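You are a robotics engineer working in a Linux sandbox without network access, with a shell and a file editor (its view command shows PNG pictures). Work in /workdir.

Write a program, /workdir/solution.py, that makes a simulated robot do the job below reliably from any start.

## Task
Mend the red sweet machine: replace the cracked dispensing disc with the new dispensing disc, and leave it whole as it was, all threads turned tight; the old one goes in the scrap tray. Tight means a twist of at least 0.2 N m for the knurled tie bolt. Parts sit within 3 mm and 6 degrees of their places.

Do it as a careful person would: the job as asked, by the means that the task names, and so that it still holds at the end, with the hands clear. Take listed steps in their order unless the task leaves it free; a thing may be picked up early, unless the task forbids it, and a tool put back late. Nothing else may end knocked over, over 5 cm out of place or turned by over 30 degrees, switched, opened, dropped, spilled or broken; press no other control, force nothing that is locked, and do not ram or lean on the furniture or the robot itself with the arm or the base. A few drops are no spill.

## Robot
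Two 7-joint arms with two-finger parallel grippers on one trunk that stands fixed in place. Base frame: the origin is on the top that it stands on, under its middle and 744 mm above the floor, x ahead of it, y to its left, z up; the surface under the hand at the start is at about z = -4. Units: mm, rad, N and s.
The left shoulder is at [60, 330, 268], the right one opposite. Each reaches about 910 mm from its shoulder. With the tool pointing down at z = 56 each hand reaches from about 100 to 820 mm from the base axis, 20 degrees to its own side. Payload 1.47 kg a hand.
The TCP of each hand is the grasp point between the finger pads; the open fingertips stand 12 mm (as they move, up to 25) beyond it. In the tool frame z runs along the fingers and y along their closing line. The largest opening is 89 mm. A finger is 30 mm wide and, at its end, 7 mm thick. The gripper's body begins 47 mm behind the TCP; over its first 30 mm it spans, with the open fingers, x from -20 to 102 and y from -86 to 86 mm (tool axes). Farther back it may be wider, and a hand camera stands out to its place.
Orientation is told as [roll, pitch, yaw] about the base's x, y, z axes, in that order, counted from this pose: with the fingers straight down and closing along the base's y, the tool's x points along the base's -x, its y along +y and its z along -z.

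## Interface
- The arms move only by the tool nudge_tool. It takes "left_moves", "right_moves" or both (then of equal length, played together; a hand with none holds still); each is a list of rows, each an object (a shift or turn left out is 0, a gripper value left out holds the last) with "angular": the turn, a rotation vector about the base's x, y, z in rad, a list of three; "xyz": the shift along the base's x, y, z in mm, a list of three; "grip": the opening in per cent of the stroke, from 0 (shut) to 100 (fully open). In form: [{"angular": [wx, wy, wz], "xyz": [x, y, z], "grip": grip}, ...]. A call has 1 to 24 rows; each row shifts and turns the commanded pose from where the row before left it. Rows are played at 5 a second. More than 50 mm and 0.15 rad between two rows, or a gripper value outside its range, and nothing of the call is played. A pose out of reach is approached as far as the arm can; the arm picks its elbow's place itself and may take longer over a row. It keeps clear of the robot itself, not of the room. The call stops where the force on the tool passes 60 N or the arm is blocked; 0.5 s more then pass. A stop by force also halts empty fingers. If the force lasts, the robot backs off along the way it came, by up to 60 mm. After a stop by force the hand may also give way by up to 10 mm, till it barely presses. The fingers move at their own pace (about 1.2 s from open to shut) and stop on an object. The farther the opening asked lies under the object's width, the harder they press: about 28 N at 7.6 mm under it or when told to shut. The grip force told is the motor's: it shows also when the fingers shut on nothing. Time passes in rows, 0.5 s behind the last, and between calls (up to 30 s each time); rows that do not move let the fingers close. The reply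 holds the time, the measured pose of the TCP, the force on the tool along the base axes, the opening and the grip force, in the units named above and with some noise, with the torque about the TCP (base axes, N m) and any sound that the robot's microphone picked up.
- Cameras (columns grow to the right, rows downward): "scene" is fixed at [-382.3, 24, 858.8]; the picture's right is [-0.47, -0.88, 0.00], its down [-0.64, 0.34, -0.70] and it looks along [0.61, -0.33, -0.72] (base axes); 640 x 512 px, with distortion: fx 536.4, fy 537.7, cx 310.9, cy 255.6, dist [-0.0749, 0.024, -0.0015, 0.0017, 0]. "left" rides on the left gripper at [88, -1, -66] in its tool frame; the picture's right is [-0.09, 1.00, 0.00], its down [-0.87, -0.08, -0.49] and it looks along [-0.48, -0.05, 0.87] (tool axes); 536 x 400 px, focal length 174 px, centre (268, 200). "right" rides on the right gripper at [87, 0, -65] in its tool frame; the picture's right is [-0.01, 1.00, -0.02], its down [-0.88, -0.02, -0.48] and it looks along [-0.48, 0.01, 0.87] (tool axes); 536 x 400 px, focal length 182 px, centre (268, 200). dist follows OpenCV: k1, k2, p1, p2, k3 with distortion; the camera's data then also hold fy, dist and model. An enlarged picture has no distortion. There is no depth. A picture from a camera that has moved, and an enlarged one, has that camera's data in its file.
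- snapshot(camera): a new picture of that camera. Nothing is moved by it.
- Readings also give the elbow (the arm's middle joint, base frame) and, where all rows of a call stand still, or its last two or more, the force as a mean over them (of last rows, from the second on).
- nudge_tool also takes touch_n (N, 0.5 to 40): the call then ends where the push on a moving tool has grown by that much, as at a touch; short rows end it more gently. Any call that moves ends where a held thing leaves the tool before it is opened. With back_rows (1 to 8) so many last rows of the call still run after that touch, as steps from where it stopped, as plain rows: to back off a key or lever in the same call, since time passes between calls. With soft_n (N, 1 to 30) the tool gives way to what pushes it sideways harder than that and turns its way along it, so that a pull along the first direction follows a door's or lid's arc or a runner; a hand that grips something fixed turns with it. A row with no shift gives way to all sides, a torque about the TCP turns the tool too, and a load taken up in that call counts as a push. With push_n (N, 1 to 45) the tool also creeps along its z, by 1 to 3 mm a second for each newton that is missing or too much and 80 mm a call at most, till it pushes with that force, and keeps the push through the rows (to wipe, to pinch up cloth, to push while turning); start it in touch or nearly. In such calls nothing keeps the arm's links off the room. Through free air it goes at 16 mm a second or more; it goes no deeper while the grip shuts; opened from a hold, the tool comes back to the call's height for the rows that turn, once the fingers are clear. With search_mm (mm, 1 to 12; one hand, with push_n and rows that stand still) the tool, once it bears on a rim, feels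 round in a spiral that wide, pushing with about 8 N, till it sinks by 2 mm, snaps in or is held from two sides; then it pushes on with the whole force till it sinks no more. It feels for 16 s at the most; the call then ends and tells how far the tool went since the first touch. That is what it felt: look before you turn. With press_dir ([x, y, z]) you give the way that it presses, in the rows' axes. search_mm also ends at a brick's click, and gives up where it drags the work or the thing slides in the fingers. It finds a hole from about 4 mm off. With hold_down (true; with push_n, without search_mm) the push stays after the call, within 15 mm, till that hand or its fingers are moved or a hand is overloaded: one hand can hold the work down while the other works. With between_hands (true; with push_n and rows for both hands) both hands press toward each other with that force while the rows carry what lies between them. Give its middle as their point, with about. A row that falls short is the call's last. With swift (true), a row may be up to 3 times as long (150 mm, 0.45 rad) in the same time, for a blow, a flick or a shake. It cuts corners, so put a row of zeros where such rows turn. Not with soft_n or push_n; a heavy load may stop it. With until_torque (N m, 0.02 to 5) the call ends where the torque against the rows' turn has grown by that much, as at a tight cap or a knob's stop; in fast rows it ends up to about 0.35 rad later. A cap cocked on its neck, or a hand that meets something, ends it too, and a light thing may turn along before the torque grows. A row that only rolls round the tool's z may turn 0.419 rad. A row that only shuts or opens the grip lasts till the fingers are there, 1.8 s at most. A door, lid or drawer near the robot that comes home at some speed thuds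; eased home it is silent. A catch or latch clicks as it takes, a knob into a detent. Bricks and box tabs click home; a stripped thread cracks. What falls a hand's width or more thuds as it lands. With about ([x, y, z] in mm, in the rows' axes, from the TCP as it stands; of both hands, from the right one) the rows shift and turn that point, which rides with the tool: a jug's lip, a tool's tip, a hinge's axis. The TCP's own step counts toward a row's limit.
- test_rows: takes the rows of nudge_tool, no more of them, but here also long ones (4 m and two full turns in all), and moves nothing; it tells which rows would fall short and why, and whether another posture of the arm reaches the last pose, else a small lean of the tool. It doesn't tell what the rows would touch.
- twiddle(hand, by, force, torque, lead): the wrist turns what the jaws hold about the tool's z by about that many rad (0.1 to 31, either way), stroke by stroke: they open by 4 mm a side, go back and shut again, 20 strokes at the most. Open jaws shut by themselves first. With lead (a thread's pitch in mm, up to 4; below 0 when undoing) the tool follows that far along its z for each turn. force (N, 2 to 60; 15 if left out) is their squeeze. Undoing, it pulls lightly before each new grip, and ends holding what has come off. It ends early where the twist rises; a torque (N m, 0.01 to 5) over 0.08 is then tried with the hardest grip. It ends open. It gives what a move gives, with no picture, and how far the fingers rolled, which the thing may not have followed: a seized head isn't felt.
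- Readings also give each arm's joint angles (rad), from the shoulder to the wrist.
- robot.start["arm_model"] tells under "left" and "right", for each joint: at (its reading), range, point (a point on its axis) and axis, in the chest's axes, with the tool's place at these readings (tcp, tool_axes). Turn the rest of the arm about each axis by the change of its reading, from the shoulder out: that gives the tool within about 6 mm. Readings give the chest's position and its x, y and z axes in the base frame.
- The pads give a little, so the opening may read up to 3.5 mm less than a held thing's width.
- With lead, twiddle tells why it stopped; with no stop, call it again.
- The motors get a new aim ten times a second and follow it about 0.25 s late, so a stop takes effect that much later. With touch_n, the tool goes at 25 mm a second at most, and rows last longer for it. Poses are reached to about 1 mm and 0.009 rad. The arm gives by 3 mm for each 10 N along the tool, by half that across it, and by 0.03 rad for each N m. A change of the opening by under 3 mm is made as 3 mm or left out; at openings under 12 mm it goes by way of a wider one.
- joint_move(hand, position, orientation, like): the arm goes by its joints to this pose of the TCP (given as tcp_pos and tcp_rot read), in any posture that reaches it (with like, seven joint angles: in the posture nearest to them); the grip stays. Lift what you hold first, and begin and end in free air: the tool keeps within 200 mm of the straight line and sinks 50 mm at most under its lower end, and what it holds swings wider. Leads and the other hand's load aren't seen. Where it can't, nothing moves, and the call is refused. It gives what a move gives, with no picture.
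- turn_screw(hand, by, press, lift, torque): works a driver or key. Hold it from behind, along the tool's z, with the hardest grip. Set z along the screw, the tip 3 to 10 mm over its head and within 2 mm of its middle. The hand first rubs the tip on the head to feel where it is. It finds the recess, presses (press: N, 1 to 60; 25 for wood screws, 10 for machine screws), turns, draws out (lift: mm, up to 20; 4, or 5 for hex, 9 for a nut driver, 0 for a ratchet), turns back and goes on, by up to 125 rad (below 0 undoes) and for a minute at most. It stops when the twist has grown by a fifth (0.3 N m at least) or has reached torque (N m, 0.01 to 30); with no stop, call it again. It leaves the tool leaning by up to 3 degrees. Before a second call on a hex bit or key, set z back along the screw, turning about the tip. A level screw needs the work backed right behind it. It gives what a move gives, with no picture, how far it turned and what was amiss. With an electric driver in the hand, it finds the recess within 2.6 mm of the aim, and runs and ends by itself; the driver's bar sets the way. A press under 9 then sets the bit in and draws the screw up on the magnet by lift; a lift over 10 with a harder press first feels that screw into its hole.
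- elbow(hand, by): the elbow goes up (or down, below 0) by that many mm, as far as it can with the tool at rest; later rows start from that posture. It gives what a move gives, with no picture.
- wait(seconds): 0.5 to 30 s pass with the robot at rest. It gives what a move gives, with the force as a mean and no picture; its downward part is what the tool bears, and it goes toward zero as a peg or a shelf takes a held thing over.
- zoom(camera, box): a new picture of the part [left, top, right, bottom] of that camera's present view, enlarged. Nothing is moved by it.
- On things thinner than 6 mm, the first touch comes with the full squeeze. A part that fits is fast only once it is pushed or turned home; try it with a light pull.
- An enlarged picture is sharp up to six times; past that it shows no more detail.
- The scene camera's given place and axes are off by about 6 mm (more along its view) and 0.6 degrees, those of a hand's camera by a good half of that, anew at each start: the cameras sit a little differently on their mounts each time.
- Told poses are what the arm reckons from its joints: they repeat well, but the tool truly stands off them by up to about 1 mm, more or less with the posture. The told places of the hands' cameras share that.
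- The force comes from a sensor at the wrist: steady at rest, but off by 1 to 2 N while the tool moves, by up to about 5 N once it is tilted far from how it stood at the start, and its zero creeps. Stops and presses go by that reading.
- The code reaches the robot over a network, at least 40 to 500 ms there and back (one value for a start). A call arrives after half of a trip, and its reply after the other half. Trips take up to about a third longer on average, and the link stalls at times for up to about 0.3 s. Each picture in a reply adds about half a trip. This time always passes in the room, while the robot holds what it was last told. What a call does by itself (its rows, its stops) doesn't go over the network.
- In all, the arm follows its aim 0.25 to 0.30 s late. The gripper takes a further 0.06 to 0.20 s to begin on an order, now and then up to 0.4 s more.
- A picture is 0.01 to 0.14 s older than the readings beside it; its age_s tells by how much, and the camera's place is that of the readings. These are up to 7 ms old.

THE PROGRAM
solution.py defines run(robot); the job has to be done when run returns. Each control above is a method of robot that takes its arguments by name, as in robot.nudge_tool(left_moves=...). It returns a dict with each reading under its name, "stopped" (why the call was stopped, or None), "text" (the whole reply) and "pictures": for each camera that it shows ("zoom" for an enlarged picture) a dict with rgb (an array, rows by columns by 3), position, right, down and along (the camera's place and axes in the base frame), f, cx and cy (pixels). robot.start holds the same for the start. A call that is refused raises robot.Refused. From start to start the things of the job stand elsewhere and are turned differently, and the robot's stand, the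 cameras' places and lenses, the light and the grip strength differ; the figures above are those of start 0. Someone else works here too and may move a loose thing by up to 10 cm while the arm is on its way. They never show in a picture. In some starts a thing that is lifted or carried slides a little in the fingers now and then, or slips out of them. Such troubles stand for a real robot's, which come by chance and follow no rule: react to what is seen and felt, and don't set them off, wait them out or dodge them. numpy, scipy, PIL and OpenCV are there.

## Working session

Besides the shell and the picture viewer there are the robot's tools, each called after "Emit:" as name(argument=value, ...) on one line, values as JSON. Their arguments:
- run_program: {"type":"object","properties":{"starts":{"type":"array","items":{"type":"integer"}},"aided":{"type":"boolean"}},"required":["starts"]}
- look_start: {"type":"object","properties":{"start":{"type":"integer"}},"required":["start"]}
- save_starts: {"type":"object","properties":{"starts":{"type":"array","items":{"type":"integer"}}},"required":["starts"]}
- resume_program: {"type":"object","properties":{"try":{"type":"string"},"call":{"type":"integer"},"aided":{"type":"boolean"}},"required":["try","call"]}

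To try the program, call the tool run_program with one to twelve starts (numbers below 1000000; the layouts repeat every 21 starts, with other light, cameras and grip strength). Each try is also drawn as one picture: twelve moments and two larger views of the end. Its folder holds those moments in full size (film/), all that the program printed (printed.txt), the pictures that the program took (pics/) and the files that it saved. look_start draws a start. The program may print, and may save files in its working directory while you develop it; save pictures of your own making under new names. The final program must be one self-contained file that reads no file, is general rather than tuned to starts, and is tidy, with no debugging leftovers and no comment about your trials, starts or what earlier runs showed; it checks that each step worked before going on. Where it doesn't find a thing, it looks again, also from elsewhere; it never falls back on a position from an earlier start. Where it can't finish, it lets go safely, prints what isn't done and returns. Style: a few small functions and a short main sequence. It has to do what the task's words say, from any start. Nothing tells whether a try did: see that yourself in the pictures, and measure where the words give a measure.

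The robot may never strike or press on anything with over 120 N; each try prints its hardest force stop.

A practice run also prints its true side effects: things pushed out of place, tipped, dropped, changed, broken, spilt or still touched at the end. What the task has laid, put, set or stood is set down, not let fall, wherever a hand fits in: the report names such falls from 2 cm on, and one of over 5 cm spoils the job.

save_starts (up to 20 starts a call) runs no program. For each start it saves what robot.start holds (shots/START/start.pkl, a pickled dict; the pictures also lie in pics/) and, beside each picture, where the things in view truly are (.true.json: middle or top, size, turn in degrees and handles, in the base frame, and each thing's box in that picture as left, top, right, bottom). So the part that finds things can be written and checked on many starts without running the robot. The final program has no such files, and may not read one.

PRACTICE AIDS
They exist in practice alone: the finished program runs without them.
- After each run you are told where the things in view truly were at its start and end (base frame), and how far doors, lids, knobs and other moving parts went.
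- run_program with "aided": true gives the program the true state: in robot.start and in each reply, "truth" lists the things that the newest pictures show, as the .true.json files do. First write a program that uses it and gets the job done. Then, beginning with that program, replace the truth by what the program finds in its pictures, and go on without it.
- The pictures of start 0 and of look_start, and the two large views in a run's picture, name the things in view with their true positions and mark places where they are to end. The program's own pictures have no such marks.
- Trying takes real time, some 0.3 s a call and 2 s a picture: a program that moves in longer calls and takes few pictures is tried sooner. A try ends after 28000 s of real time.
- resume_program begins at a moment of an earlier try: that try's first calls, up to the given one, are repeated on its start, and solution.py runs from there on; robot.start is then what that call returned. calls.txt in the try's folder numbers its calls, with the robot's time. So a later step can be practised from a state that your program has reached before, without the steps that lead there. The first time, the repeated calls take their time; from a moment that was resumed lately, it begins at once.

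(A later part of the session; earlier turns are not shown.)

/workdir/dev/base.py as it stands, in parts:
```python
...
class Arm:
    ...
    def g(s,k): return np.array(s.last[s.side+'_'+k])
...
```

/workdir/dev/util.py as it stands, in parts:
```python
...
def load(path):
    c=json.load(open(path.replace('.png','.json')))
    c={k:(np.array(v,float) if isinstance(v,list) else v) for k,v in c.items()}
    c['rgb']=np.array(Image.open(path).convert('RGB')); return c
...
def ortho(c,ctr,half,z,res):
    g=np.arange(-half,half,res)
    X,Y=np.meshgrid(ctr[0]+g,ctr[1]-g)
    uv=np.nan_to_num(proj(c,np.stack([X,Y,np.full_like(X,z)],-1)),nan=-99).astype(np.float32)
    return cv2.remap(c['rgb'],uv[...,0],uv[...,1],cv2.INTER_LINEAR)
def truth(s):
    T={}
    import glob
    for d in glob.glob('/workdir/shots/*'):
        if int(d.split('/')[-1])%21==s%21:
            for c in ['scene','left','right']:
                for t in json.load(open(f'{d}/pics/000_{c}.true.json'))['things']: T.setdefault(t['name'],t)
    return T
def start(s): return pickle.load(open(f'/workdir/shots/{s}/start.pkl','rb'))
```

View /tmp/m.png

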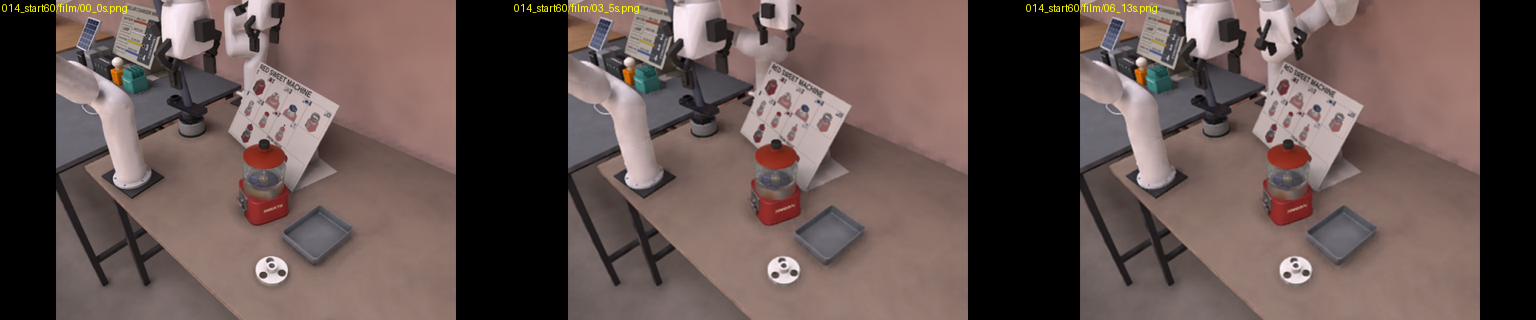

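```bash
cd /workdir; cat >> dev/util.py <<'E'
import glob
def survey(s):
    L=pickle.load(open(glob.glob(f'/workdir/runs/01[34]_start{s}/survey.pkl')[0],'rb'))
    V=[];T={}
    for l in L:
        for k,c in l['pictures'].items():
            c={a:(np.array(v,float) if isinstance(v,list) else v) for a,v in c.items()}; c['cam']=k; c['read']=l; V.append(c)
        for t in l.get('truth',[]): T.setdefault(t['name'],t)
    return V,T,L
E
cat > /tmp/a.py <<'E'
import sys; sys.path.insert(0,'dev')
from util import *
ims=[]
for s in range(42,63):
    V,T,L=survey(s)
    O=[]
    for c in V:
        if c['cam']=='scene': continue
        im=c['rgb'].copy(); im=np.maximum(im,1)
        cv2.fillPoly(im,[np.array([[0,350],[110,280],[170,215],[205,225],[190,320],[350,320],[325,225],[360,215],[430,280],[536,340],[536,400],[0,400]])],0)
        o=ortho(dict(c,rgb=im),(250,0),900,-5,5).astype(float); o[o.min(-1)<1]=np.nan; O.append(o)
    m=np.nan_to_num(np.nanmedian(O,0)).astype(np.uint8); cv2.putText(m,str(s),(3,14),0,.5,(255,255,0)); ims.append(m)
    print(s,[ (k[:7],t.get('size'),t.get('tilt')) for k,t in T.items() if k in('leaflet','bolt stand','scrap tray','new dispensing disc','cracked dispensing disc')])
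ims+=[ims[0]*0]*4
Image.fromarray(np.vstack([np.hstack(ims[i:i+5]) for i in range(0,25,5)])).save('/tmp/m.png')
print({k:v for k,v in V[0].items() if k not in('rgb','read')})
E
python3 /tmp/a.py 2>/dev/null | sed 's/\.0//g'
```

```text
42 [('new dis', [75, 75, 27], 0), ('cracked', [75, 75, 27], 0), ('leaflet', [454, 208, 287], 0), ('scrap t', [149, 124, 30], 0)]
43 [('new dis', [82, 82, 30], 0), ('cracked', [82, 82, 30], 0)]
44 [('new dis', [82, 82, 29], 0), ('cracked', [82, 82, 29], 0), ('leaflet', [404, 185, 255], 0)]
45 [('new dis', [80, 80, 29], 0), ('cracked', [80, 80, 29], 0), ('scrap t', [145, 124, 32], 0), ('leaflet', [434, 199, 274], 0)]
46 [('new dis', [76, 76, 27], 0), ('cracked', [76, 76, 27], 0), ('leaflet', [455, 209, 287], 0)]
47 [('new dis', [75, 75, 27], 0), ('cracked', [75, 75, 27], 0), ('leaflet', [428, 196, 270], 0), ('scrap t', [157, 124, 29], 0)]
48 [('new dis', [77, 77, 27], 0), ('cracked', [77, 77, 27], 0), ('bolt st', [66, 66, 57], 90)]
49 [('new dis', [80, 80, 29], 0), ('cracked', [80, 80, 29], 0), ('leaflet', [451, 207, 285], 0)]
50 [('new dis', [81, 81, 29], 0), ('cracked', [81, 81, 29], 0), ('bolt st', [71, 71, 60], 0)]
51 [('new dis', [81, 81, 29], 0), ('cracked', [81, 81, 29], 0), ('leaflet', [450, 206, 284], 0)]
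52 [('new dis', [79, 79, 28], 0), ('cracked', [79, 79, 28], 0), ('bolt st', [69, 69, 59], 0)]
53 [('new dis', [81, 81, 29], 0), ('leaflet', [440, 202, 278], 0), ('cracked', [81, 81, 29], 0)]
54 [('new dis', [82, 82, 29], 0), ('cracked', [82, 82, 29], 0), ('leaflet', [441, 202, 279], 0)]
55 [('new dis', [80, 80, 29], 0), ('cracked', [80, 80, 29], 0)]
56 [('new dis', [83, 83, 30], 0), ('cracked', [83, 83, 30], 0), ('leaflet', [421, 193, 266], 0)]
57 [('new dis', [78, 78, 28], 0), ('cracked', [78, 78, 28], 0)]
58 [('new dis', [79, 79, 28], 0), ('cracked', [79, 79, 28], 0), ('leaflet', [426, 196, 269], 0)]
59 [('new dis', [77, 77, 28], 0), ('cracked', [77, 77, 28], 0), ('bolt st', [66, 66, 57], 90)]
60 [('new dis', [77, 77, 28], 0), ('cracked', [77, 77, 28], 0), ('leaflet', [415, 190, 262], 0)]
61 [('new dis', [77, 77, 28], 0), ('cracked', [77, 77, 28], 0), ('leaflet', [424, 194, 268], 0)]
62 [('new dis', [77, 77, 28], 0), ('cracked', [77, 77, 28], 0), ('bolt st', [66, 66, 57], 90), ('scrap t', [150, 127, 29], 0)]
{'position': array([ 1023.3, -1121.8,  1104.7]), 'right': array([0.7975, 0.6033, 0.    ]), 'down': array([ 0.4067, -0.5377, -0.7386]), 'along': array([-0.4456,  0.589 , -0.6742]), 'f': 645.5, 'cx': 310.1, 'cy': 252.5, 'fy': 648.4, 'dist': array([-0933,  0323,  0013,  0004,  0.    ]), 'model': 'radial', 'age_s': 039, 'cam': 'scene'}
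```

View /tmp/m.png

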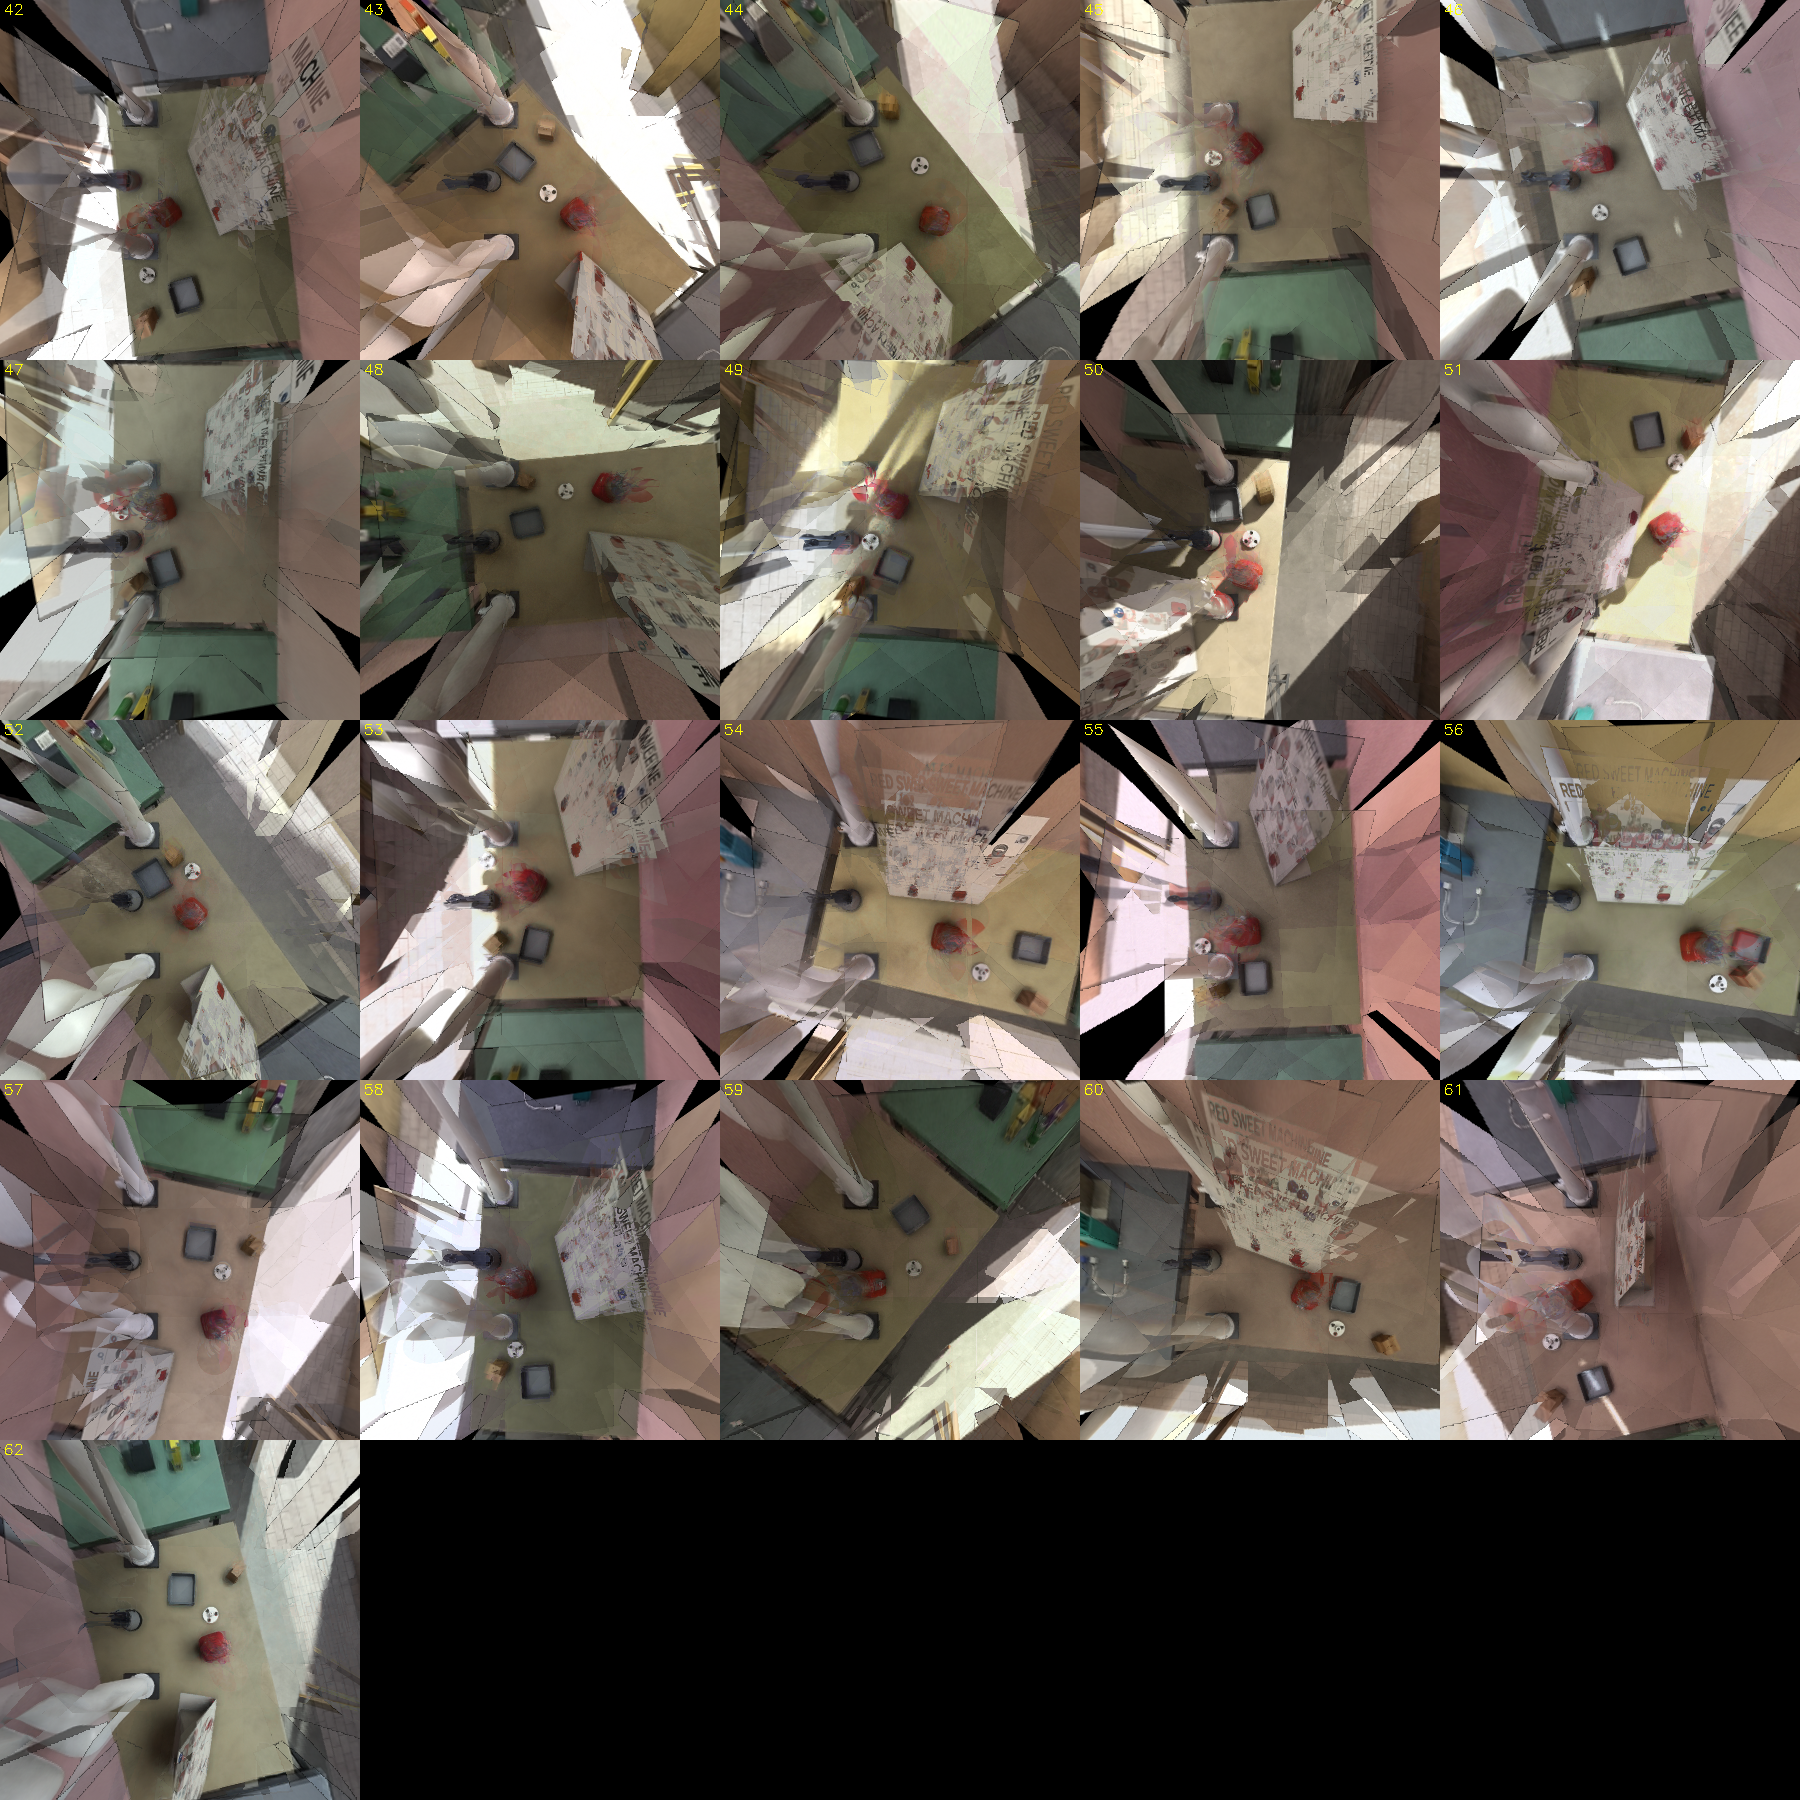

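```bash
cd /workdir; mkdir -p src; cat > src/a_head.py <<'E'
"""Mend the red sweet machine: take it apart, swap the dispensing disc, build it up again.

Lengths are in mm and angles in rad. A pose is a 4 x 4 matrix in the base frame.
"""
from dataclasses import dataclass
from itertools import product

import cv2
import numpy as np
from numpy.linalg import inv, norm
from scipy.optimize import least_squares
from scipy.sparse.csgraph import dijkstra
from scipy.spatial.transform import Rotation

PI = np.pi
UP = np.array([0., 0., 1.])
DOWN = np.diag([-1., 1., -1., 1.])
SIDES = ("left", "right")
rng = np.random.default_rng(0)


class Trouble(Exception):
    """A step did not work."""


def frame(place=(0, 0, 0), turn=(0, 0, 0)):
    pose = np.eye(4)
    pose[:3, :3], pose[:3, 3] = Rotation.from_rotvec(turn).as_matrix(), place
    return pose


def spin(angle):
    return frame(turn=angle * UP)


def lean(angle):
    return frame(turn=(0, angle, 0))


def raised(pose, height):
    return frame(height * UP) @ pose


def apart(a, b):
    """Level distance between two poses."""
    return norm(a[..., :2, 3] - b[..., :2, 3], axis=-1)


E
cat > src/c_vision.py <<'E'
# ---------------------------------------------------------------- seeing

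class View:
    """A hand camera's picture, with its edges sorted by direction."""
    BINS = 16

    def __init__(self, picture):
        self.rgb, self.f, self.centre = picture["rgb"], picture["f"], (picture["cx"], picture["cy"])
        axes = np.transpose([picture[key] for key in ("right", "down", "along")])
        self.pose = frame(picture["position"], Rotation.from_matrix(axes).as_rotvec())
        self.tone = cv2.GaussianBlur(np.sqrt(self.rgb + np.float32(4)), (0, 0), .9)
        dx, dy = (cv2.Sobel(self.tone, -1, *order) for order in ((1, 0), (0, 1)))
        slope = np.sqrt((dx * dx + dy * dy).sum(2))
        self.grain = max(.25, np.median(slope[slope > .01]))
        crest = cv2.Canny(*(np.int16(d * 100 / self.grain) for d in (dx, dy)), 100, 200, L2gradient=True) > 0
        self.strength = crest * slope / (slope + 2 * self.grain)
        self.heading = np.arctan2(2 * (dx * dy).sum(2), (dx * dx - dy * dy).sum(2)) / 2 + PI / 2

    def project(self, points):
        local = (points - self.pose[:3, 3].astype(points.dtype)) @ self.pose[:3, :3].astype(points.dtype)
        return local[..., :2] * (self.f / np.maximum(local[..., 2:], 1e-3)) + np.float32(self.centre)

    def trace(self, edges):
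        """Pixels and picture directions of edge points, and which of them can be seen."""
        points, ways, facing = np.moveaxis(edges, -2, 0)
        pixels = self.project(points)
        u, v = pixels[..., 0], pixels[..., 1]
        seen = (u > 1) & (v > 1) & (u < self.rgb.shape[1] - 2) & (v < self.rgb.shape[0] - 2)
        seen &= np.einsum("...i,...i", self.pose[:3, 3] - points, facing) > 0
        return pixels * seen[..., None], self.project(points + ways) - pixels, seen

    def evidence(self, slack):
        """For each direction and pixel: is there such an edge within `slack` pixels, more than by chance?"""
        size = 2 * round(slack) + 1
        maps = []
        for k in range(self.BINS):
            edges = self.strength * (np.cos(2 * (self.heading - k * PI / self.BINS)) > .88)
            near = cv2.GaussianBlur(cv2.dilate(edges, np.ones((size, size))), (0, 0), .4 + slack / 2)
            maps.append(near - .8 * cv2.blur(near, (5 * size + 10,) * 2))
        return np.array(maps)


def placed(outline, pose):
    edges = outline @ pose[:3, :3].T
    edges[:, 0] += pose[:3, 3]
    return edges


def agreement(views, outline, guesses, slack):
    """How well the outline lies on the pictures' edges, for each guess (x, y, z, yaw, size)."""
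    guesses = np.float32(guesses)
    turns = np.float32(Rotation.from_rotvec(-guesses[:, 3:4] * UP).as_matrix()) * guesses[:, 4, None, None]
    edges = (np.float32(outline).reshape(-1, 3) @ turns).reshape(len(guesses), -1, 3, 3)
    edges[:, :, 0] += guesses[:, None, :3]
    total = count = 0
    for view in views:
        pixels, ways, seen = view.trace(edges)
        bins = np.rint(np.arctan2(ways[..., 1], ways[..., 0]) * (View.BINS / PI)).astype(int) % View.BINS
        pixels = np.rint(pixels).astype(int)
        maps = view.evidence(slack * view.f / np.median(norm(guesses[:, :3] - view.pose[:3, 3], axis=1)))
        total += (maps[bins, pixels[..., 1], pixels[..., 0]] * seen).mean(1)
        count += seen.mean(1)
    return total / np.maximum(count, .4 * len(views) + .3)


def search(views, outline, low, high, slack, fine):
    """The best guess (x, y, z, yaw, size) between two bounds, and its agreement."""
    reach = norm(outline[:, 0, :2], axis=1).max()
    unit = np.array([1, 1, 1, 1 / reach, 1 / norm(outline[:, 0], axis=1).max()])
    count = int(np.clip(2 * np.prod(np.maximum(1, np.subtract(high, low) / (2 * slack * unit))), 500, 60000))
    guesses = rng.uniform(low, high, (count, 5))
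    sparse = outline[::max(1, len(outline) // 40)]
    guesses = guesses[np.argsort(-agreement(views, sparse, guesses, slack))]
    for keep, slack in zip((150, 80, 40, 20, 10, 5), np.geomspace(slack, fine, 6)):
        steps = rng.normal(size=(keep, 1800 // keep, 5)) * unit * slack * .7
        steps[:, 0] = 0
        guesses = np.clip(guesses[:keep, None] + steps, low, high)
        scores = agreement(views, outline, guesses.reshape(-1, 5), slack).reshape(keep, -1)
        guesses = guesses[np.arange(keep), scores.argmax(1)][np.argsort(-scores.max(1))]
    return guesses[0], scores.max()


E
cat > src/b_shapes.py <<'E'
# ---------------------------------------------------------------- what the things look like
# An outline is a list of edge points: place, direction of the edge, side from which it shows.

def ring(radius, z, facing=0, at=(0, 0)):
    """A level circle that shows from above (facing 0), from outside (1) or from inside (-1)."""
    angles = np.linspace(0, 2 * PI, int(10 + radius * .8), endpoint=False)
    out = np.stack([np.cos(angles), np.sin(angles), 0 * angles], 1)
    return np.stack([radius * out + (*at, z), np.cross(UP, out), facing * out + (not facing) * UP], 1)


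def lines(corners, gap, facing=UP):
    """Straight edges from corner to corner."""
    edges = []
    for a, b in zip(np.array(corners[:-1], float), corners[1:]):
        count = max(2, round(norm(b - a) / gap))
        edges += [(a + (b - a) * (k + .5) / count, (b - a) / norm(b - a), facing) for k in range(count)]
    return np.array(edges)


def oblong(x, y, z, gap):
    return lines([(x, y, z), (-x, y, z), (-x, -y, z), (x, -y, z), (x, y, z)], gap)


E
cat > dev/lib.py <<'E'
import sys,glob,time; sys.path.insert(0,'/workdir/dev')
import util
from PIL import Image
for f in sorted(glob.glob('/workdir/src/*.py')): exec(compile(open(f).read(),f,'exec'))
np.set_printoptions(suppress=True,precision=2,linewidth=220)
def sviews(s):
    V,T,L=util.survey(s); T={**util.truth(s),**T}
    return [View(c) for c in V if c['cam']!='scene'],T,L
def gpose(g): return frame(g[:3],g[3]*UP)@np.diag([g[4]]*3+[1])
def overlay(v,Es,k=1):
    im=cv2.resize((255*(v.rgb/255.)**.75).astype(np.uint8),None,fx=k,fy=k,interpolation=cv2.INTER_CUBIC)
    for E,col in zip(Es,[(0,255,0),(0,255,255),(255,0,255),(255,255,0),(0,0,255),(255,255,255)]*3):
        p,_,s=v.trace(E)
        for u,w in p[s]: cv2.circle(im,(int((u+.5)*k),int((w+.5)*k)),1,col,-1)
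    return im
def sheet(ims,cols,out='/tmp/m.png',scale=1):
    h=max(i.shape[0] for i in ims); w=max(i.shape[1] for i in ims)
    ims=[np.pad(i,((0,h-i.shape[0]),(0,w-i.shape[1]),(0,0))) for i in ims]
    ims=ims+[ims[0]*0]*(-len(ims)%cols)
    m=np.vstack([np.hstack(ims[i:i+cols]) for i in range(0,len(ims),cols)])
    Image.fromarray(cv2.resize(m,None,fx=scale,fy=scale,interpolation=cv2.INTER_AREA)).save(out)
E
cat > /tmp/a.py <<'E'
exec(open('/workdir/dev/lib.py').read())
cams=[]
for s in range(40):
    S=util.start(s)
    for k in SIDES:
        c=S['pictures'][k]; T=frame(S[k+'_tcp_pos'],S[k+'_tcp_rot'])@DOWN
        P=inv(T)@View(c).pose
        cams.append([*P[:3,3],*P[:3,2],c['f'],c['cx'],c['cy'],'dist' in c,*c['rgb'].shape[:2]])
print(np.min(cams,0),np.max(cams,0),sep='\n')
for s in (42,43,45,47,52,55,62,54):
    V,T,L=sviews(s); t=time.time()
    # strongest long lines
    ln=lines([(0,-600,0),(0,600,0)],30); ls=lines([(0,-350,0),(0,350,0)],20)
    A=np.radians(np.arange(0,180,1.)); D=np.arange(-1200,1200,8.)
    a,d=np.meshgrid(A,D,indexing='ij')
    G=np.stack([250+d*np.cos(a),d*np.sin(a),0*a-5,a,0*a+1],-1).reshape(-1,5)
    S=agreement(V,ln,G,6).reshape(a.shape); i=S.max(1).argmax()
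    from scipy.signal import find_peaks
    o=''
    for j in (i,(i+90)%180):
        p=find_peaks(S[j],height=.06)[0]; o+=' | '+' '.join('%d:%.2f'%(D[k],S[j,k]) for k in p)
    print(s,i,o,round(time.time()-t,1),np.array([v.grain for v in V[:2]]))
E
python3 /tmp/a.py
```

```text
[ 82.4   -6.66 -70.7   -0.59  -0.07   0.81 155.3  268.   200.     0.   400.   536.  ]
[ 94.86   7.4  -63.5   -0.44   0.07   0.9  196.7  268.   200.     0.   400.   536.  ]
42 96  | -920:0.26 -904:0.23 -856:0.33 440:0.17 488:0.19 504:0.21 976:0.07 1000:0.06 | -784:0.08 -736:0.15 -408:0.06 -328:0.24 520:0.28 2.3 [0.55 0.37]
43 42  | -584:0.27 -80:0.07 264:0.35 688:0.12 728:0.07 936:0.13 | -928:0.17 -904:0.17 -408:0.06 424:0.11 440:0.14 488:0.23 512:0.07 760:0.11 936:0.07 952:0.06 2.0 [0.58 0.45]
45 94  | -976:0.10 -960:0.11 -776:0.07 -472:0.24 -416:0.24 -256:0.12 888:0.25 952:0.35 | -792:0.09 -760:0.15 -712:0.12 -608:0.08 -528:0.06 -440:0.06 -384:0.07 -312:0.14 192:0.10 536:0.28 1.8 [0.45 0.41]
47 89  | -856:0.14 -736:0.16 -448:0.24 -408:0.18 880:0.16 896:0.13 944:0.28 | -544:0.13 -488:0.18 -104:0.12 136:0.06 344:0.15 584:0.10 616:0.10 1040:0.14 1160:0.06 1.8 [0.35 0.38]
52 36  | -560:0.29 -64:0.07 264:0.37 384:0.10 408:0.06 504:0.10 528:0.14 584:0.10 624:0.08 664:0.06 712:0.17 752:0.07 832:0.07 856:0.09 | -1144:0.07 -880:0.19 -856:0.17 -816:0.16 -336:0.06 448:0.23 488:0.12 512:0.21 968:0.08 2.0 [0.64 0.83]
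55 3  | -1056:0.10 -920:0.11 -832:0.07 -592:0.07 -544:0.06 -472:0.06 -360:0.33 -272:0.06 -128:0.07 40:0.08 472:0.41 | -1176:0.07 -1136:0.10 -984:0.06 -704:0.28 -640:0.28 272:0.08 640:0.15 680:0.10 704:0.17 944:0.08 1008:0.09 1.9 [0.32 0.75]
62 14  | -456:0.34 376:0.47 536:0.14 576:0.11 600:0.07 632:0.09 672:0.09 712:0.09 768:0.08 864:0.17 912:0.15 | -920:0.28 -864:0.25 416:0.21 480:0.24 760:0.08 936:0.09 976:0.09 2.0 [0.63 0.69]
54 167  | -1000:0.27 -944:0.37 -784:0.07 -752:0.07 360:0.17 424:0.21 808:0.06 848:0.06 896:0.07 | -1072:0.14 -1000:0.15 -896:0.10 -832:0.09 -768:0.07 -664:0.11 -600:0.11 -424:0.32 48:0.07 424:0.12 736:0.07 2.0 [0.74 0.65]
```

```bash
cd /workdir; cat > /tmp/a.py <<'E'
exec(open('/workdir/dev/lib.py').read())
ys=np.arange(-130,130,3.); zs=np.arange(0,300,3.)
acc=0; accT=0; accS=0
for s in (42,45,46,47,49,53,54,58):
    V,T,L=sviews(s); l=T['leaflet']; k=l['size'][0]/430; P=frame([*l['centre'][:2],l['foot_top_z'][0]],np.radians(l['yaw'])*UP)
    y,z=np.meshgrid(ys,zs); pts=np.stack([0*y,y*k,z*k],-1).reshape(-1,3)@P[:3,:3].T+P[:3,3]
    G=np.c_[pts,np.full(len(pts),np.radians(l['yaw'])),np.full(len(pts),k)]
    acc=acc+agreement(V,lines([(-210,0,0),(210,0,0)],15),G,2).reshape(y.shape)/8
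from scipy.ndimage import maximum_filter
for i,j in zip(*np.where((acc==maximum_filter(acc,5))&(acc>.07))): print(ys[j],zs[i],acc[i,j].round(2))
ims=[]
for s in (45,50,49,61,57,62):
    V,T,L=sviews(s); t=T['gum scrap']; print(s,t)
    for c in ([*t['top'][:2],20.],T['new dispensing disc']['centre']):
      c=np.array(c)
      for v in sorted(V,key=lambda v:norm(v.project(c)-(268,130)))[:3]:
        ims.append(cv2.resize(cv2.getRectSubPix(v.rgb,(100,100),tuple(map(float,v.project(c)))),None,fx=2.4,fy=2.4,interpolation=cv2.INTER_CUBIC))
sheet(ims,6)
print(np.array([[*util.truth(s)['gum scrap']['size']] for s in range(21) if 'gum scrap' in util.truth(s)]).T)
E
python3 /tmp/a.py
```

```text
-100.0 0.0 0.42
101.0 0.0 0.08
-16.0 36.0 0.07
92.0 48.0 0.07
47.0 66.0 0.08
41.0 75.0 0.08
-52.0 87.0 0.29
50.0 114.0 0.09
17.0 120.0 0.12
-4.0 165.0 0.26
92.0 177.0 0.07
80.0 189.0 0.09
113.0 195.0 0.1
128.0 195.0 0.11
68.0 204.0 0.11
107.0 204.0 0.1
89.0 216.0 0.07
56.0 219.0 0.11
74.0 219.0 0.08
119.0 228.0 0.07
110.0 234.0 0.07
41.0 243.0 0.19
-106.0 267.0 0.07
5.0 273.0 0.07
53.0 273.0 0.23
44.0 279.0 0.23
45 {'name': 'gum scrap', 'top': [256.0, -139.0, 0.0], 'size': [140.0, 119.0], 'yaw': -76.0}
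50 {'name': 'gum scrap', 'top': [87.0, 161.0, -3.0], 'size': [146.0, 133.0], 'yaw': 96.0}
49 {'name': 'gum scrap', 'top': [217.0, -116.0, 3.0], 'size': [139.0, 127.0], 'yaw': -112.0}
61 {'name': 'gum scrap', 'top': [130.0, -609.0, -4.0], 'size': [136.0, 122.0], 'yaw': -72.0}
57 {'name': 'gum scrap', 'top': [351.0, 75.0, -5.0], 'size': [147.0, 134.0], 'yaw': 82.0}
62 {'name': 'gum scrap', 'top': [262.0, 149.0, -6.0], 'size': [144.0, 122.0], 'yaw': 88.0}
[[143. 140. 140. 140. 145. 151. 146. 139. 146. 153. 147. 149. 138. 150. 138. 147. 147. 141. 151. 136. 144.]
 [119. 128. 117. 119. 127. 118. 124. 127. 133. 128. 133. 117. 125. 121. 126. 134. 131. 127. 115. 122. 122.]]
```

View /tmp/m.png

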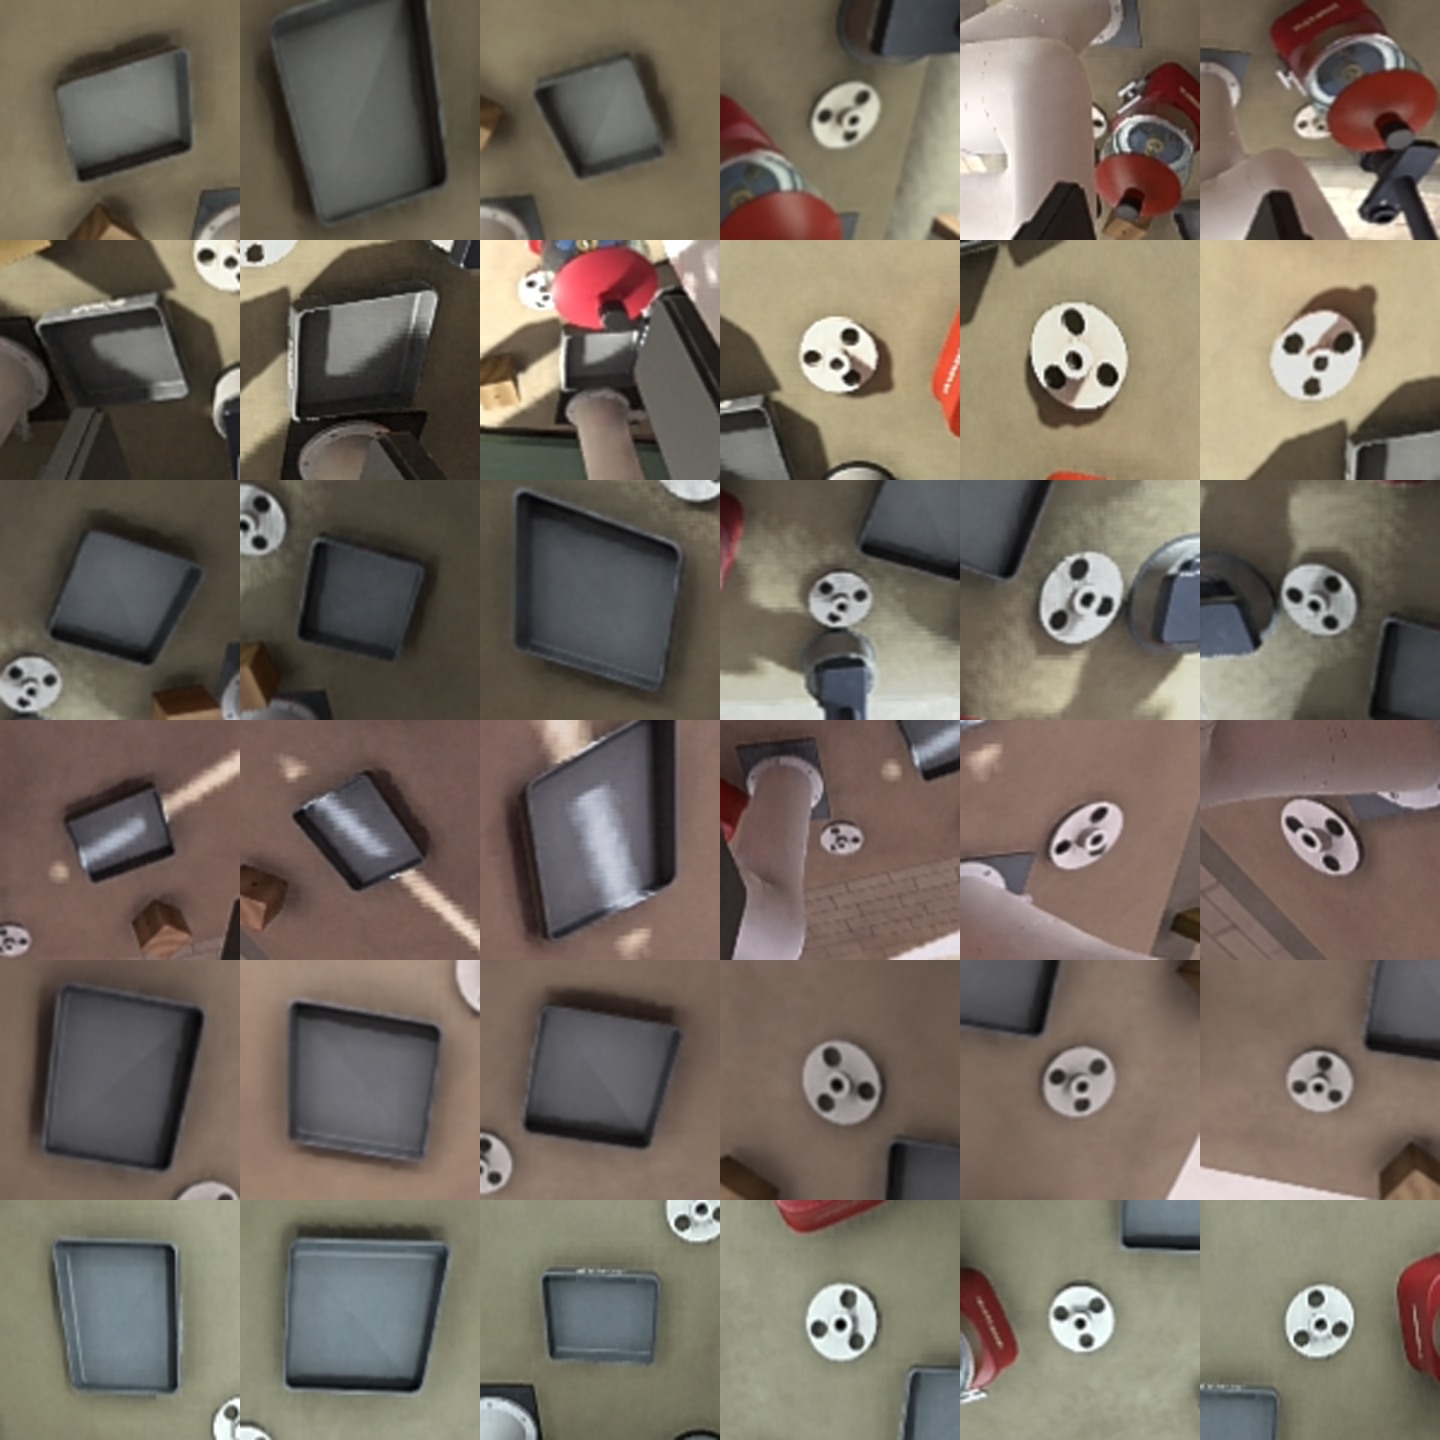

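```bash
cd /workdir; python3 - <<'E'
s=open('src/c_vision.py').read()
i=s.index('def agreement')
s=s[:i]+'''def agreement(views, outline, guesses, slack):
    """How well the outline lies on the pictures' edges, for each guess (x, y, z, yaw, size)."""
    maps = [v.evidence(slack * v.f / np.median(norm(guesses[:, :3] - v.pose[:3, 3], axis=1))) for v in views]
    scores = []
    for some in np.array_split(np.float32(guesses), 1 + len(guesses) * len(outline) // 50000):
        turns = np.float32(Rotation.from_rotvec(-some[:, 3:4] * UP).as_matrix()) * some[:, 4, None, None]
        edges = (np.float32(outline).reshape(-1, 3) @ turns).reshape(len(some), -1, 3, 3)
        edges[:, :, 0] += some[:, None, :3]
        total = count = 0
        for view, evidence in zip(views, maps):
            pixels, ways, seen = view.trace(edges)
            bins = np.rint(np.arctan2(ways[..., 1], ways[..., 0]) * (View.BINS / PI)).astype(int) % View.BINS
            pixels = np.rint(pixels).astype(int)
            total += (evidence[bins, pixels[..., 1], pixels[..., 0]] * seen).mean(1)
            count += seen.mean(1)
        scores.append(total / np.maximum(count, .4 * len(views) + .3))
    return np.concatenate(scores)


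def search(views, outline, low, high, slack, fine, allowed=None):
    """The best guess (x, y, z, yaw, size) between two bounds, and its agreement."""
    unit = 1 / np.array([1, 1, 1, norm(outline[:, 0, :2], axis=1).max(), norm(outline[:, 0], axis=1).max()])
    count = 2 * np.prod(np.maximum(1, np.subtract(high, low) / (2 * slack * unit)))
    guesses = rng.uniform(low, high, (int(np.clip(count, 1000, 300000)), 5))
    if allowed:
        guesses = guesses[allowed(guesses[:, :2])]
    guesses = guesses[np.argsort(-agreement(views, outline[::max(1, len(outline) // 30)], guesses, slack))]
    for keep, slack in zip((150, 80, 40, 20, 10, 5), np.geomspace(slack, fine, 6)):
        steps = rng.normal(size=(keep, 1800 // keep, 5)) * unit * slack * .7
        steps[:, 0] = 0
        guesses = np.clip(guesses[:keep, None] + steps, low, high)
        scores = agreement(views, outline, guesses.reshape(-1, 5), slack).reshape(keep, -1)
        guesses = guesses[np.arange(keep), scores.argmax(1)][np.argsort(-scores.max(1))]
    return guesses[0], scores.max()


'''
s=s.replace('self.pose[:3, 3] - points, facing)','np.float32(self.pose[:3, 3]) - points, facing)')
open('src/c_vision.py','w').write(s)
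E
cat > /tmp/a.py <<'E'
exec(open('/workdir/dev/lib.py').read())
cv2.setNumThreads(1)
TABLE=oblong(650,420,0,35)
LEAF=np.vstack([lines([(-215,-99,0),(215,-99,0),(215,54,272),(-215,54,272),(-215,-99,0)],30)]+[lines([(-200,y,z),(200,y,z)],50,(0,-.87,.5)) for y,z in((-52,87),(-4,165))])
TRAY=oblong(75,65,30,12)
LID=np.vstack([ring(56.7,195),ring(14.6,238)])
DISC=np.vstack([ring(40.4,11.7),ring(8,28.3)]+[ring(10.5,11.7,at=(27*np.sin(a),-27*np.cos(a))) for a in(0,2.094,4.189)])
STAND=np.vstack([oblong(33,33,62,8)]+[placed(lines([(33,-33,62),(33,-33,0),(33,33,0),(33,33,62)],20,(1,0,0)),spin(k*PI/2)) for k in range(4)])
import pickle
for s in map(int,sys.argv[1:]):
    V,T,L=sviews(s); t=time.time(); o=''
    def rep(n,g,sc,name=None):
        global o
        tt=T.get(name); o+=' |%s %.2f'%(n,sc)
        if tt: o+=' e%d'%norm(g[:2]-(tt.get('centre') or tt['top'])[:2])
    g,sc=search(V,TABLE,(-700,-700,-5,0,1),(700,700,-5,PI,1),16,5); tb=gpose(g); rep('tab',g,sc)
    on=lambda xy,m=30:(np.abs((xy-tb[:2,3])@tb[:2,:2])<(650-m,420-m)).all(1)
    free=lambda xy:on(xy)&(norm(xy[:,None]-[(0,0),(60,330),(60,-330)],axis=-1).min(1)>85)
    lo,hi=tb[:2,3]-780,tb[:2,3]+780
    R={'table':tb}
    for n,sh,z,y,k,sl,name in(('leaf',LEAF,5,2*PI,.07,16,'leaflet'),('lid',LID,8,0,.07,8,'sweet machine lid'),('tray',TRAY,5,PI,.06,8,'gum scrap'),('disc',DISC,5,2.1,.07,5,'new dispensing disc'),('stand',STAND,5,PI/2,.08,6,'bolt stand')):
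        g,sc=search(V,sh,(*lo,-5-z,0,1-k),(*hi,-5+z,y,1+k),sl,3,free); rep(n,g,sc,name); R[n]=gpose(g)
        if n=='lid': o+=' top%d'%(g[2]+g[4]*238-T['knurled tie bolt']['foot_top_z'][1])
        if n!='leaf': g2,s2=search(V,sh,(*lo,-5-z,0,1-k),(*hi,-5+z,y,1+k),sl,3,lambda xy:free(xy)&(norm(xy-g[:2],axis=1)>90)); o+=' (%.2f)'%s2
    print(s,o,round(time.time()-t),[ (inv(tb)@R[k])[:2,3].astype(int).tolist() for k in('leaf','lid','stand')],flush=True)
    pickle.dump(R,open(f'/tmp/R{s}.pkl','wb'))
E
export OMP_NUM_THREADS=1 OPENBLAS_NUM_THREADS=1; python3 /tmp/a.py $(seq 42 52) > /tmp/o1 & python3 /tmp/a.py $(seq 53 62) >/tmp/o2; wait; cat /tmp/o1 /tmp/o2
```

```text
42  |tab 0.39 |leaf 0.45 e0 |lid 0.38 e1 top-3 (0.14) |tray 0.46 e3 (0.23) |disc 0.47 e2 (0.16) |stand 0.41 (0.18) 48 [[157, -112], [53, 176], [-444, 309]]
43  |tab 0.32 |leaf 0.40 |lid 0.41 e2 top-2 (0.14) |tray 0.45 e3 (0.23) |disc 0.46 e1 (0.12) |stand 0.36 e6 (0.20) 48 [[-415, 2], [-37, -178], [360, -338]]
44  |tab 0.44 |leaf 0.49 e1 |lid 0.48 e2 top-1 (0.16) |tray 0.38 e5 (0.23) |disc 0.56 e1 (0.15) |stand 0.40 (0.17) 48 [[-286, 156], [-103, -124], [455, -296]]
45  |tab 0.30 |leaf 0.47 e4 |lid 0.32 e1 top-1 (0.18) |tray 0.41 e4 (0.20) |disc 0.31 e6 (0.13) |stand 0.40 (0.24) 48 [[266, -186], [-73, 163], [-361, 283]]
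46  |tab 0.35 |leaf 0.36 e2 |lid 0.33 e2 top-1 (0.11) |tray 0.47 e0 (0.22) |disc 0.44 e1 (0.13) |stand 0.25 (0.15) 48 [[152, -179], [116, 147], [-448, 329]]
47  |tab 0.25 |leaf 0.28 e3 |lid 0.23 e2 top-5 (0.14) |tray 0.33 e3 (0.19) |disc 0.18 e8 (0.14) |stand 0.20 (0.17) 49 [[189, -135], [-68, 167], [-435, 277]]
48  |tab 0.27 |leaf 0.33 e8 |lid 0.35 e3 top-6 (0.13) |tray 0.33 e5 (0.18) |disc 0.32 e0 (0.14) |stand 0.27 e2 (0.16) 48 [[121, -109], [39, 244], [-350, 314]]
49  |tab 0.20 |leaf 0.13 e134 |lid 0.35 e1 top2 (0.08) |tray 0.37 e2 (0.20) |disc 0.42 e1 (0.10) |stand 0.28 (0.18) 48 [[-309, -385], [-81, -247], [70, 150]]
50  |tab 0.39 |leaf 0.32 |lid 0.41 e0 top-3 (0.16) |tray 0.46 e4 (0.30) |disc 0.44 e0 (0.14) |stand 0.45 e1 (0.20) 47 [[-259, 69], [60, -266], [458, -317]]
51  |tab 0.29 |leaf 0.32 e4 |lid 0.35 e0 top-2 (0.11) |tray 0.39 e10 (0.24) |disc 0.35 e3 (0.14) |stand 0.32 (0.16) 48 [[-157, 15], [-93, -225], [350, -290]]
52  |tab 0.35 |leaf 0.43 |lid 0.36 e1 top-5 (0.15) |tray 0.42 e7 (0.20) |disc 0.39 e4 (0.13) |stand 0.41 e6 (0.21) 48 [[-339, 14], [113, -159], [385, -252]]
53  |tab 0.26 |leaf 0.41 e0 |lid 0.27 e1 top-5 (0.13) |tray 0.35 e1 (0.28) |disc 0.26 e3 (0.13) |stand 0.37 (0.17) 48 [[198, -152], [-76, 117], [-348, 285]]
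54  |tab 0.35 |leaf 0.41 e0 |lid 0.47 e2 top-4 (0.13) |tray 0.51 e6 (0.23) |disc 0.35 e5 (0.18) |stand 0.41 (0.22) 48 [[140, -144], [27, 123], [-424, 338]]
55  |tab 0.39 |leaf 0.47 |lid 0.47 e2 top-3 (0.11) |tray 0.41 e3 (0.21) |disc 0.43 e3 (0.09) |stand 0.29 (0.19) 48 [[283, -59], [-160, 126], [-444, 263]]
56  |tab 0.30 |leaf 0.50 e1 |lid 0.42 e7 top0 (0.13) |tray 0.33 e6 (0.23) |disc 0.40 e14 (0.14) |stand 0.34 (0.24) 48 [[202, -108], [-116, 157], [-362, 259]]
57  |tab 0.41 |leaf 0.49 |lid 0.49 e0 top2 (0.13) |tray 0.47 e1 (0.26) |disc 0.52 e1 (0.15) |stand 0.35 e0 (0.23) 48 [[-386, -7], [-5, -271], [399, -353]]
58  |tab 0.38 |leaf 0.41 e2 |lid 0.32 e4 top-5 (0.14) |tray 0.40 e7 (0.22) |disc 0.39 e4 (0.14) |stand 0.42 (0.20) 49 [[160, -105], [88, 202], [-328, 283]]
59  |tab 0.31 |leaf 0.17 |lid 0.34 e5 top-5 (0.14) |tray 0.36 e7 (0.17) |disc 0.32 e3 (0.14) |stand 0.23 e5 (0.16) 47 [[602, -167], [-18, -137], [363, -336]]
60  |tab 0.33 |leaf 0.40 e1 |lid 0.45 e1 top-5 (0.13) |tray 0.36 e3 (0.18) |disc 0.32 e0 (0.16) |stand 0.46 (0.18) 48 [[211, -109], [60, 139], [-331, 341]]
61  |tab 0.33 |leaf 0.37 e3 |lid 0.24 e6 top-3 (0.11) |tray 0.44 e3 (0.23) |disc 0.35 e7 (0.10) |stand 0.37 (0.18) 48 [[174, -187], [89, 137], [-387, 341]]
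62  |tab 0.37 |leaf 0.47 |lid 0.53 e0 top-3 (0.12) |tray 0.51 e0 (0.21) |disc 0.53 e0 (0.16) |stand 0.41 e4 (0.22) 48 [[-340, 33], [63, -169], [385, -353]]
```

```bash
cd /workdir; cat > /tmp/b.py <<'E'
src=open('/tmp/a.py').read(); exec(src[:src.index('for s in map')])
ims=[]
for s in (49,59):
    V,T,L=sviews(s); R=pickle.load(open(f'/tmp/R{s}.pkl','rb'))
    ims+=[overlay(v,[placed(oblong(650,420,0,10),R['table']),placed(LEAF,R['leaf'])]) for v in V]
sheet(ims,4,scale=.8)
E
python3 /tmp/b.py
```

```text
(no output)
```

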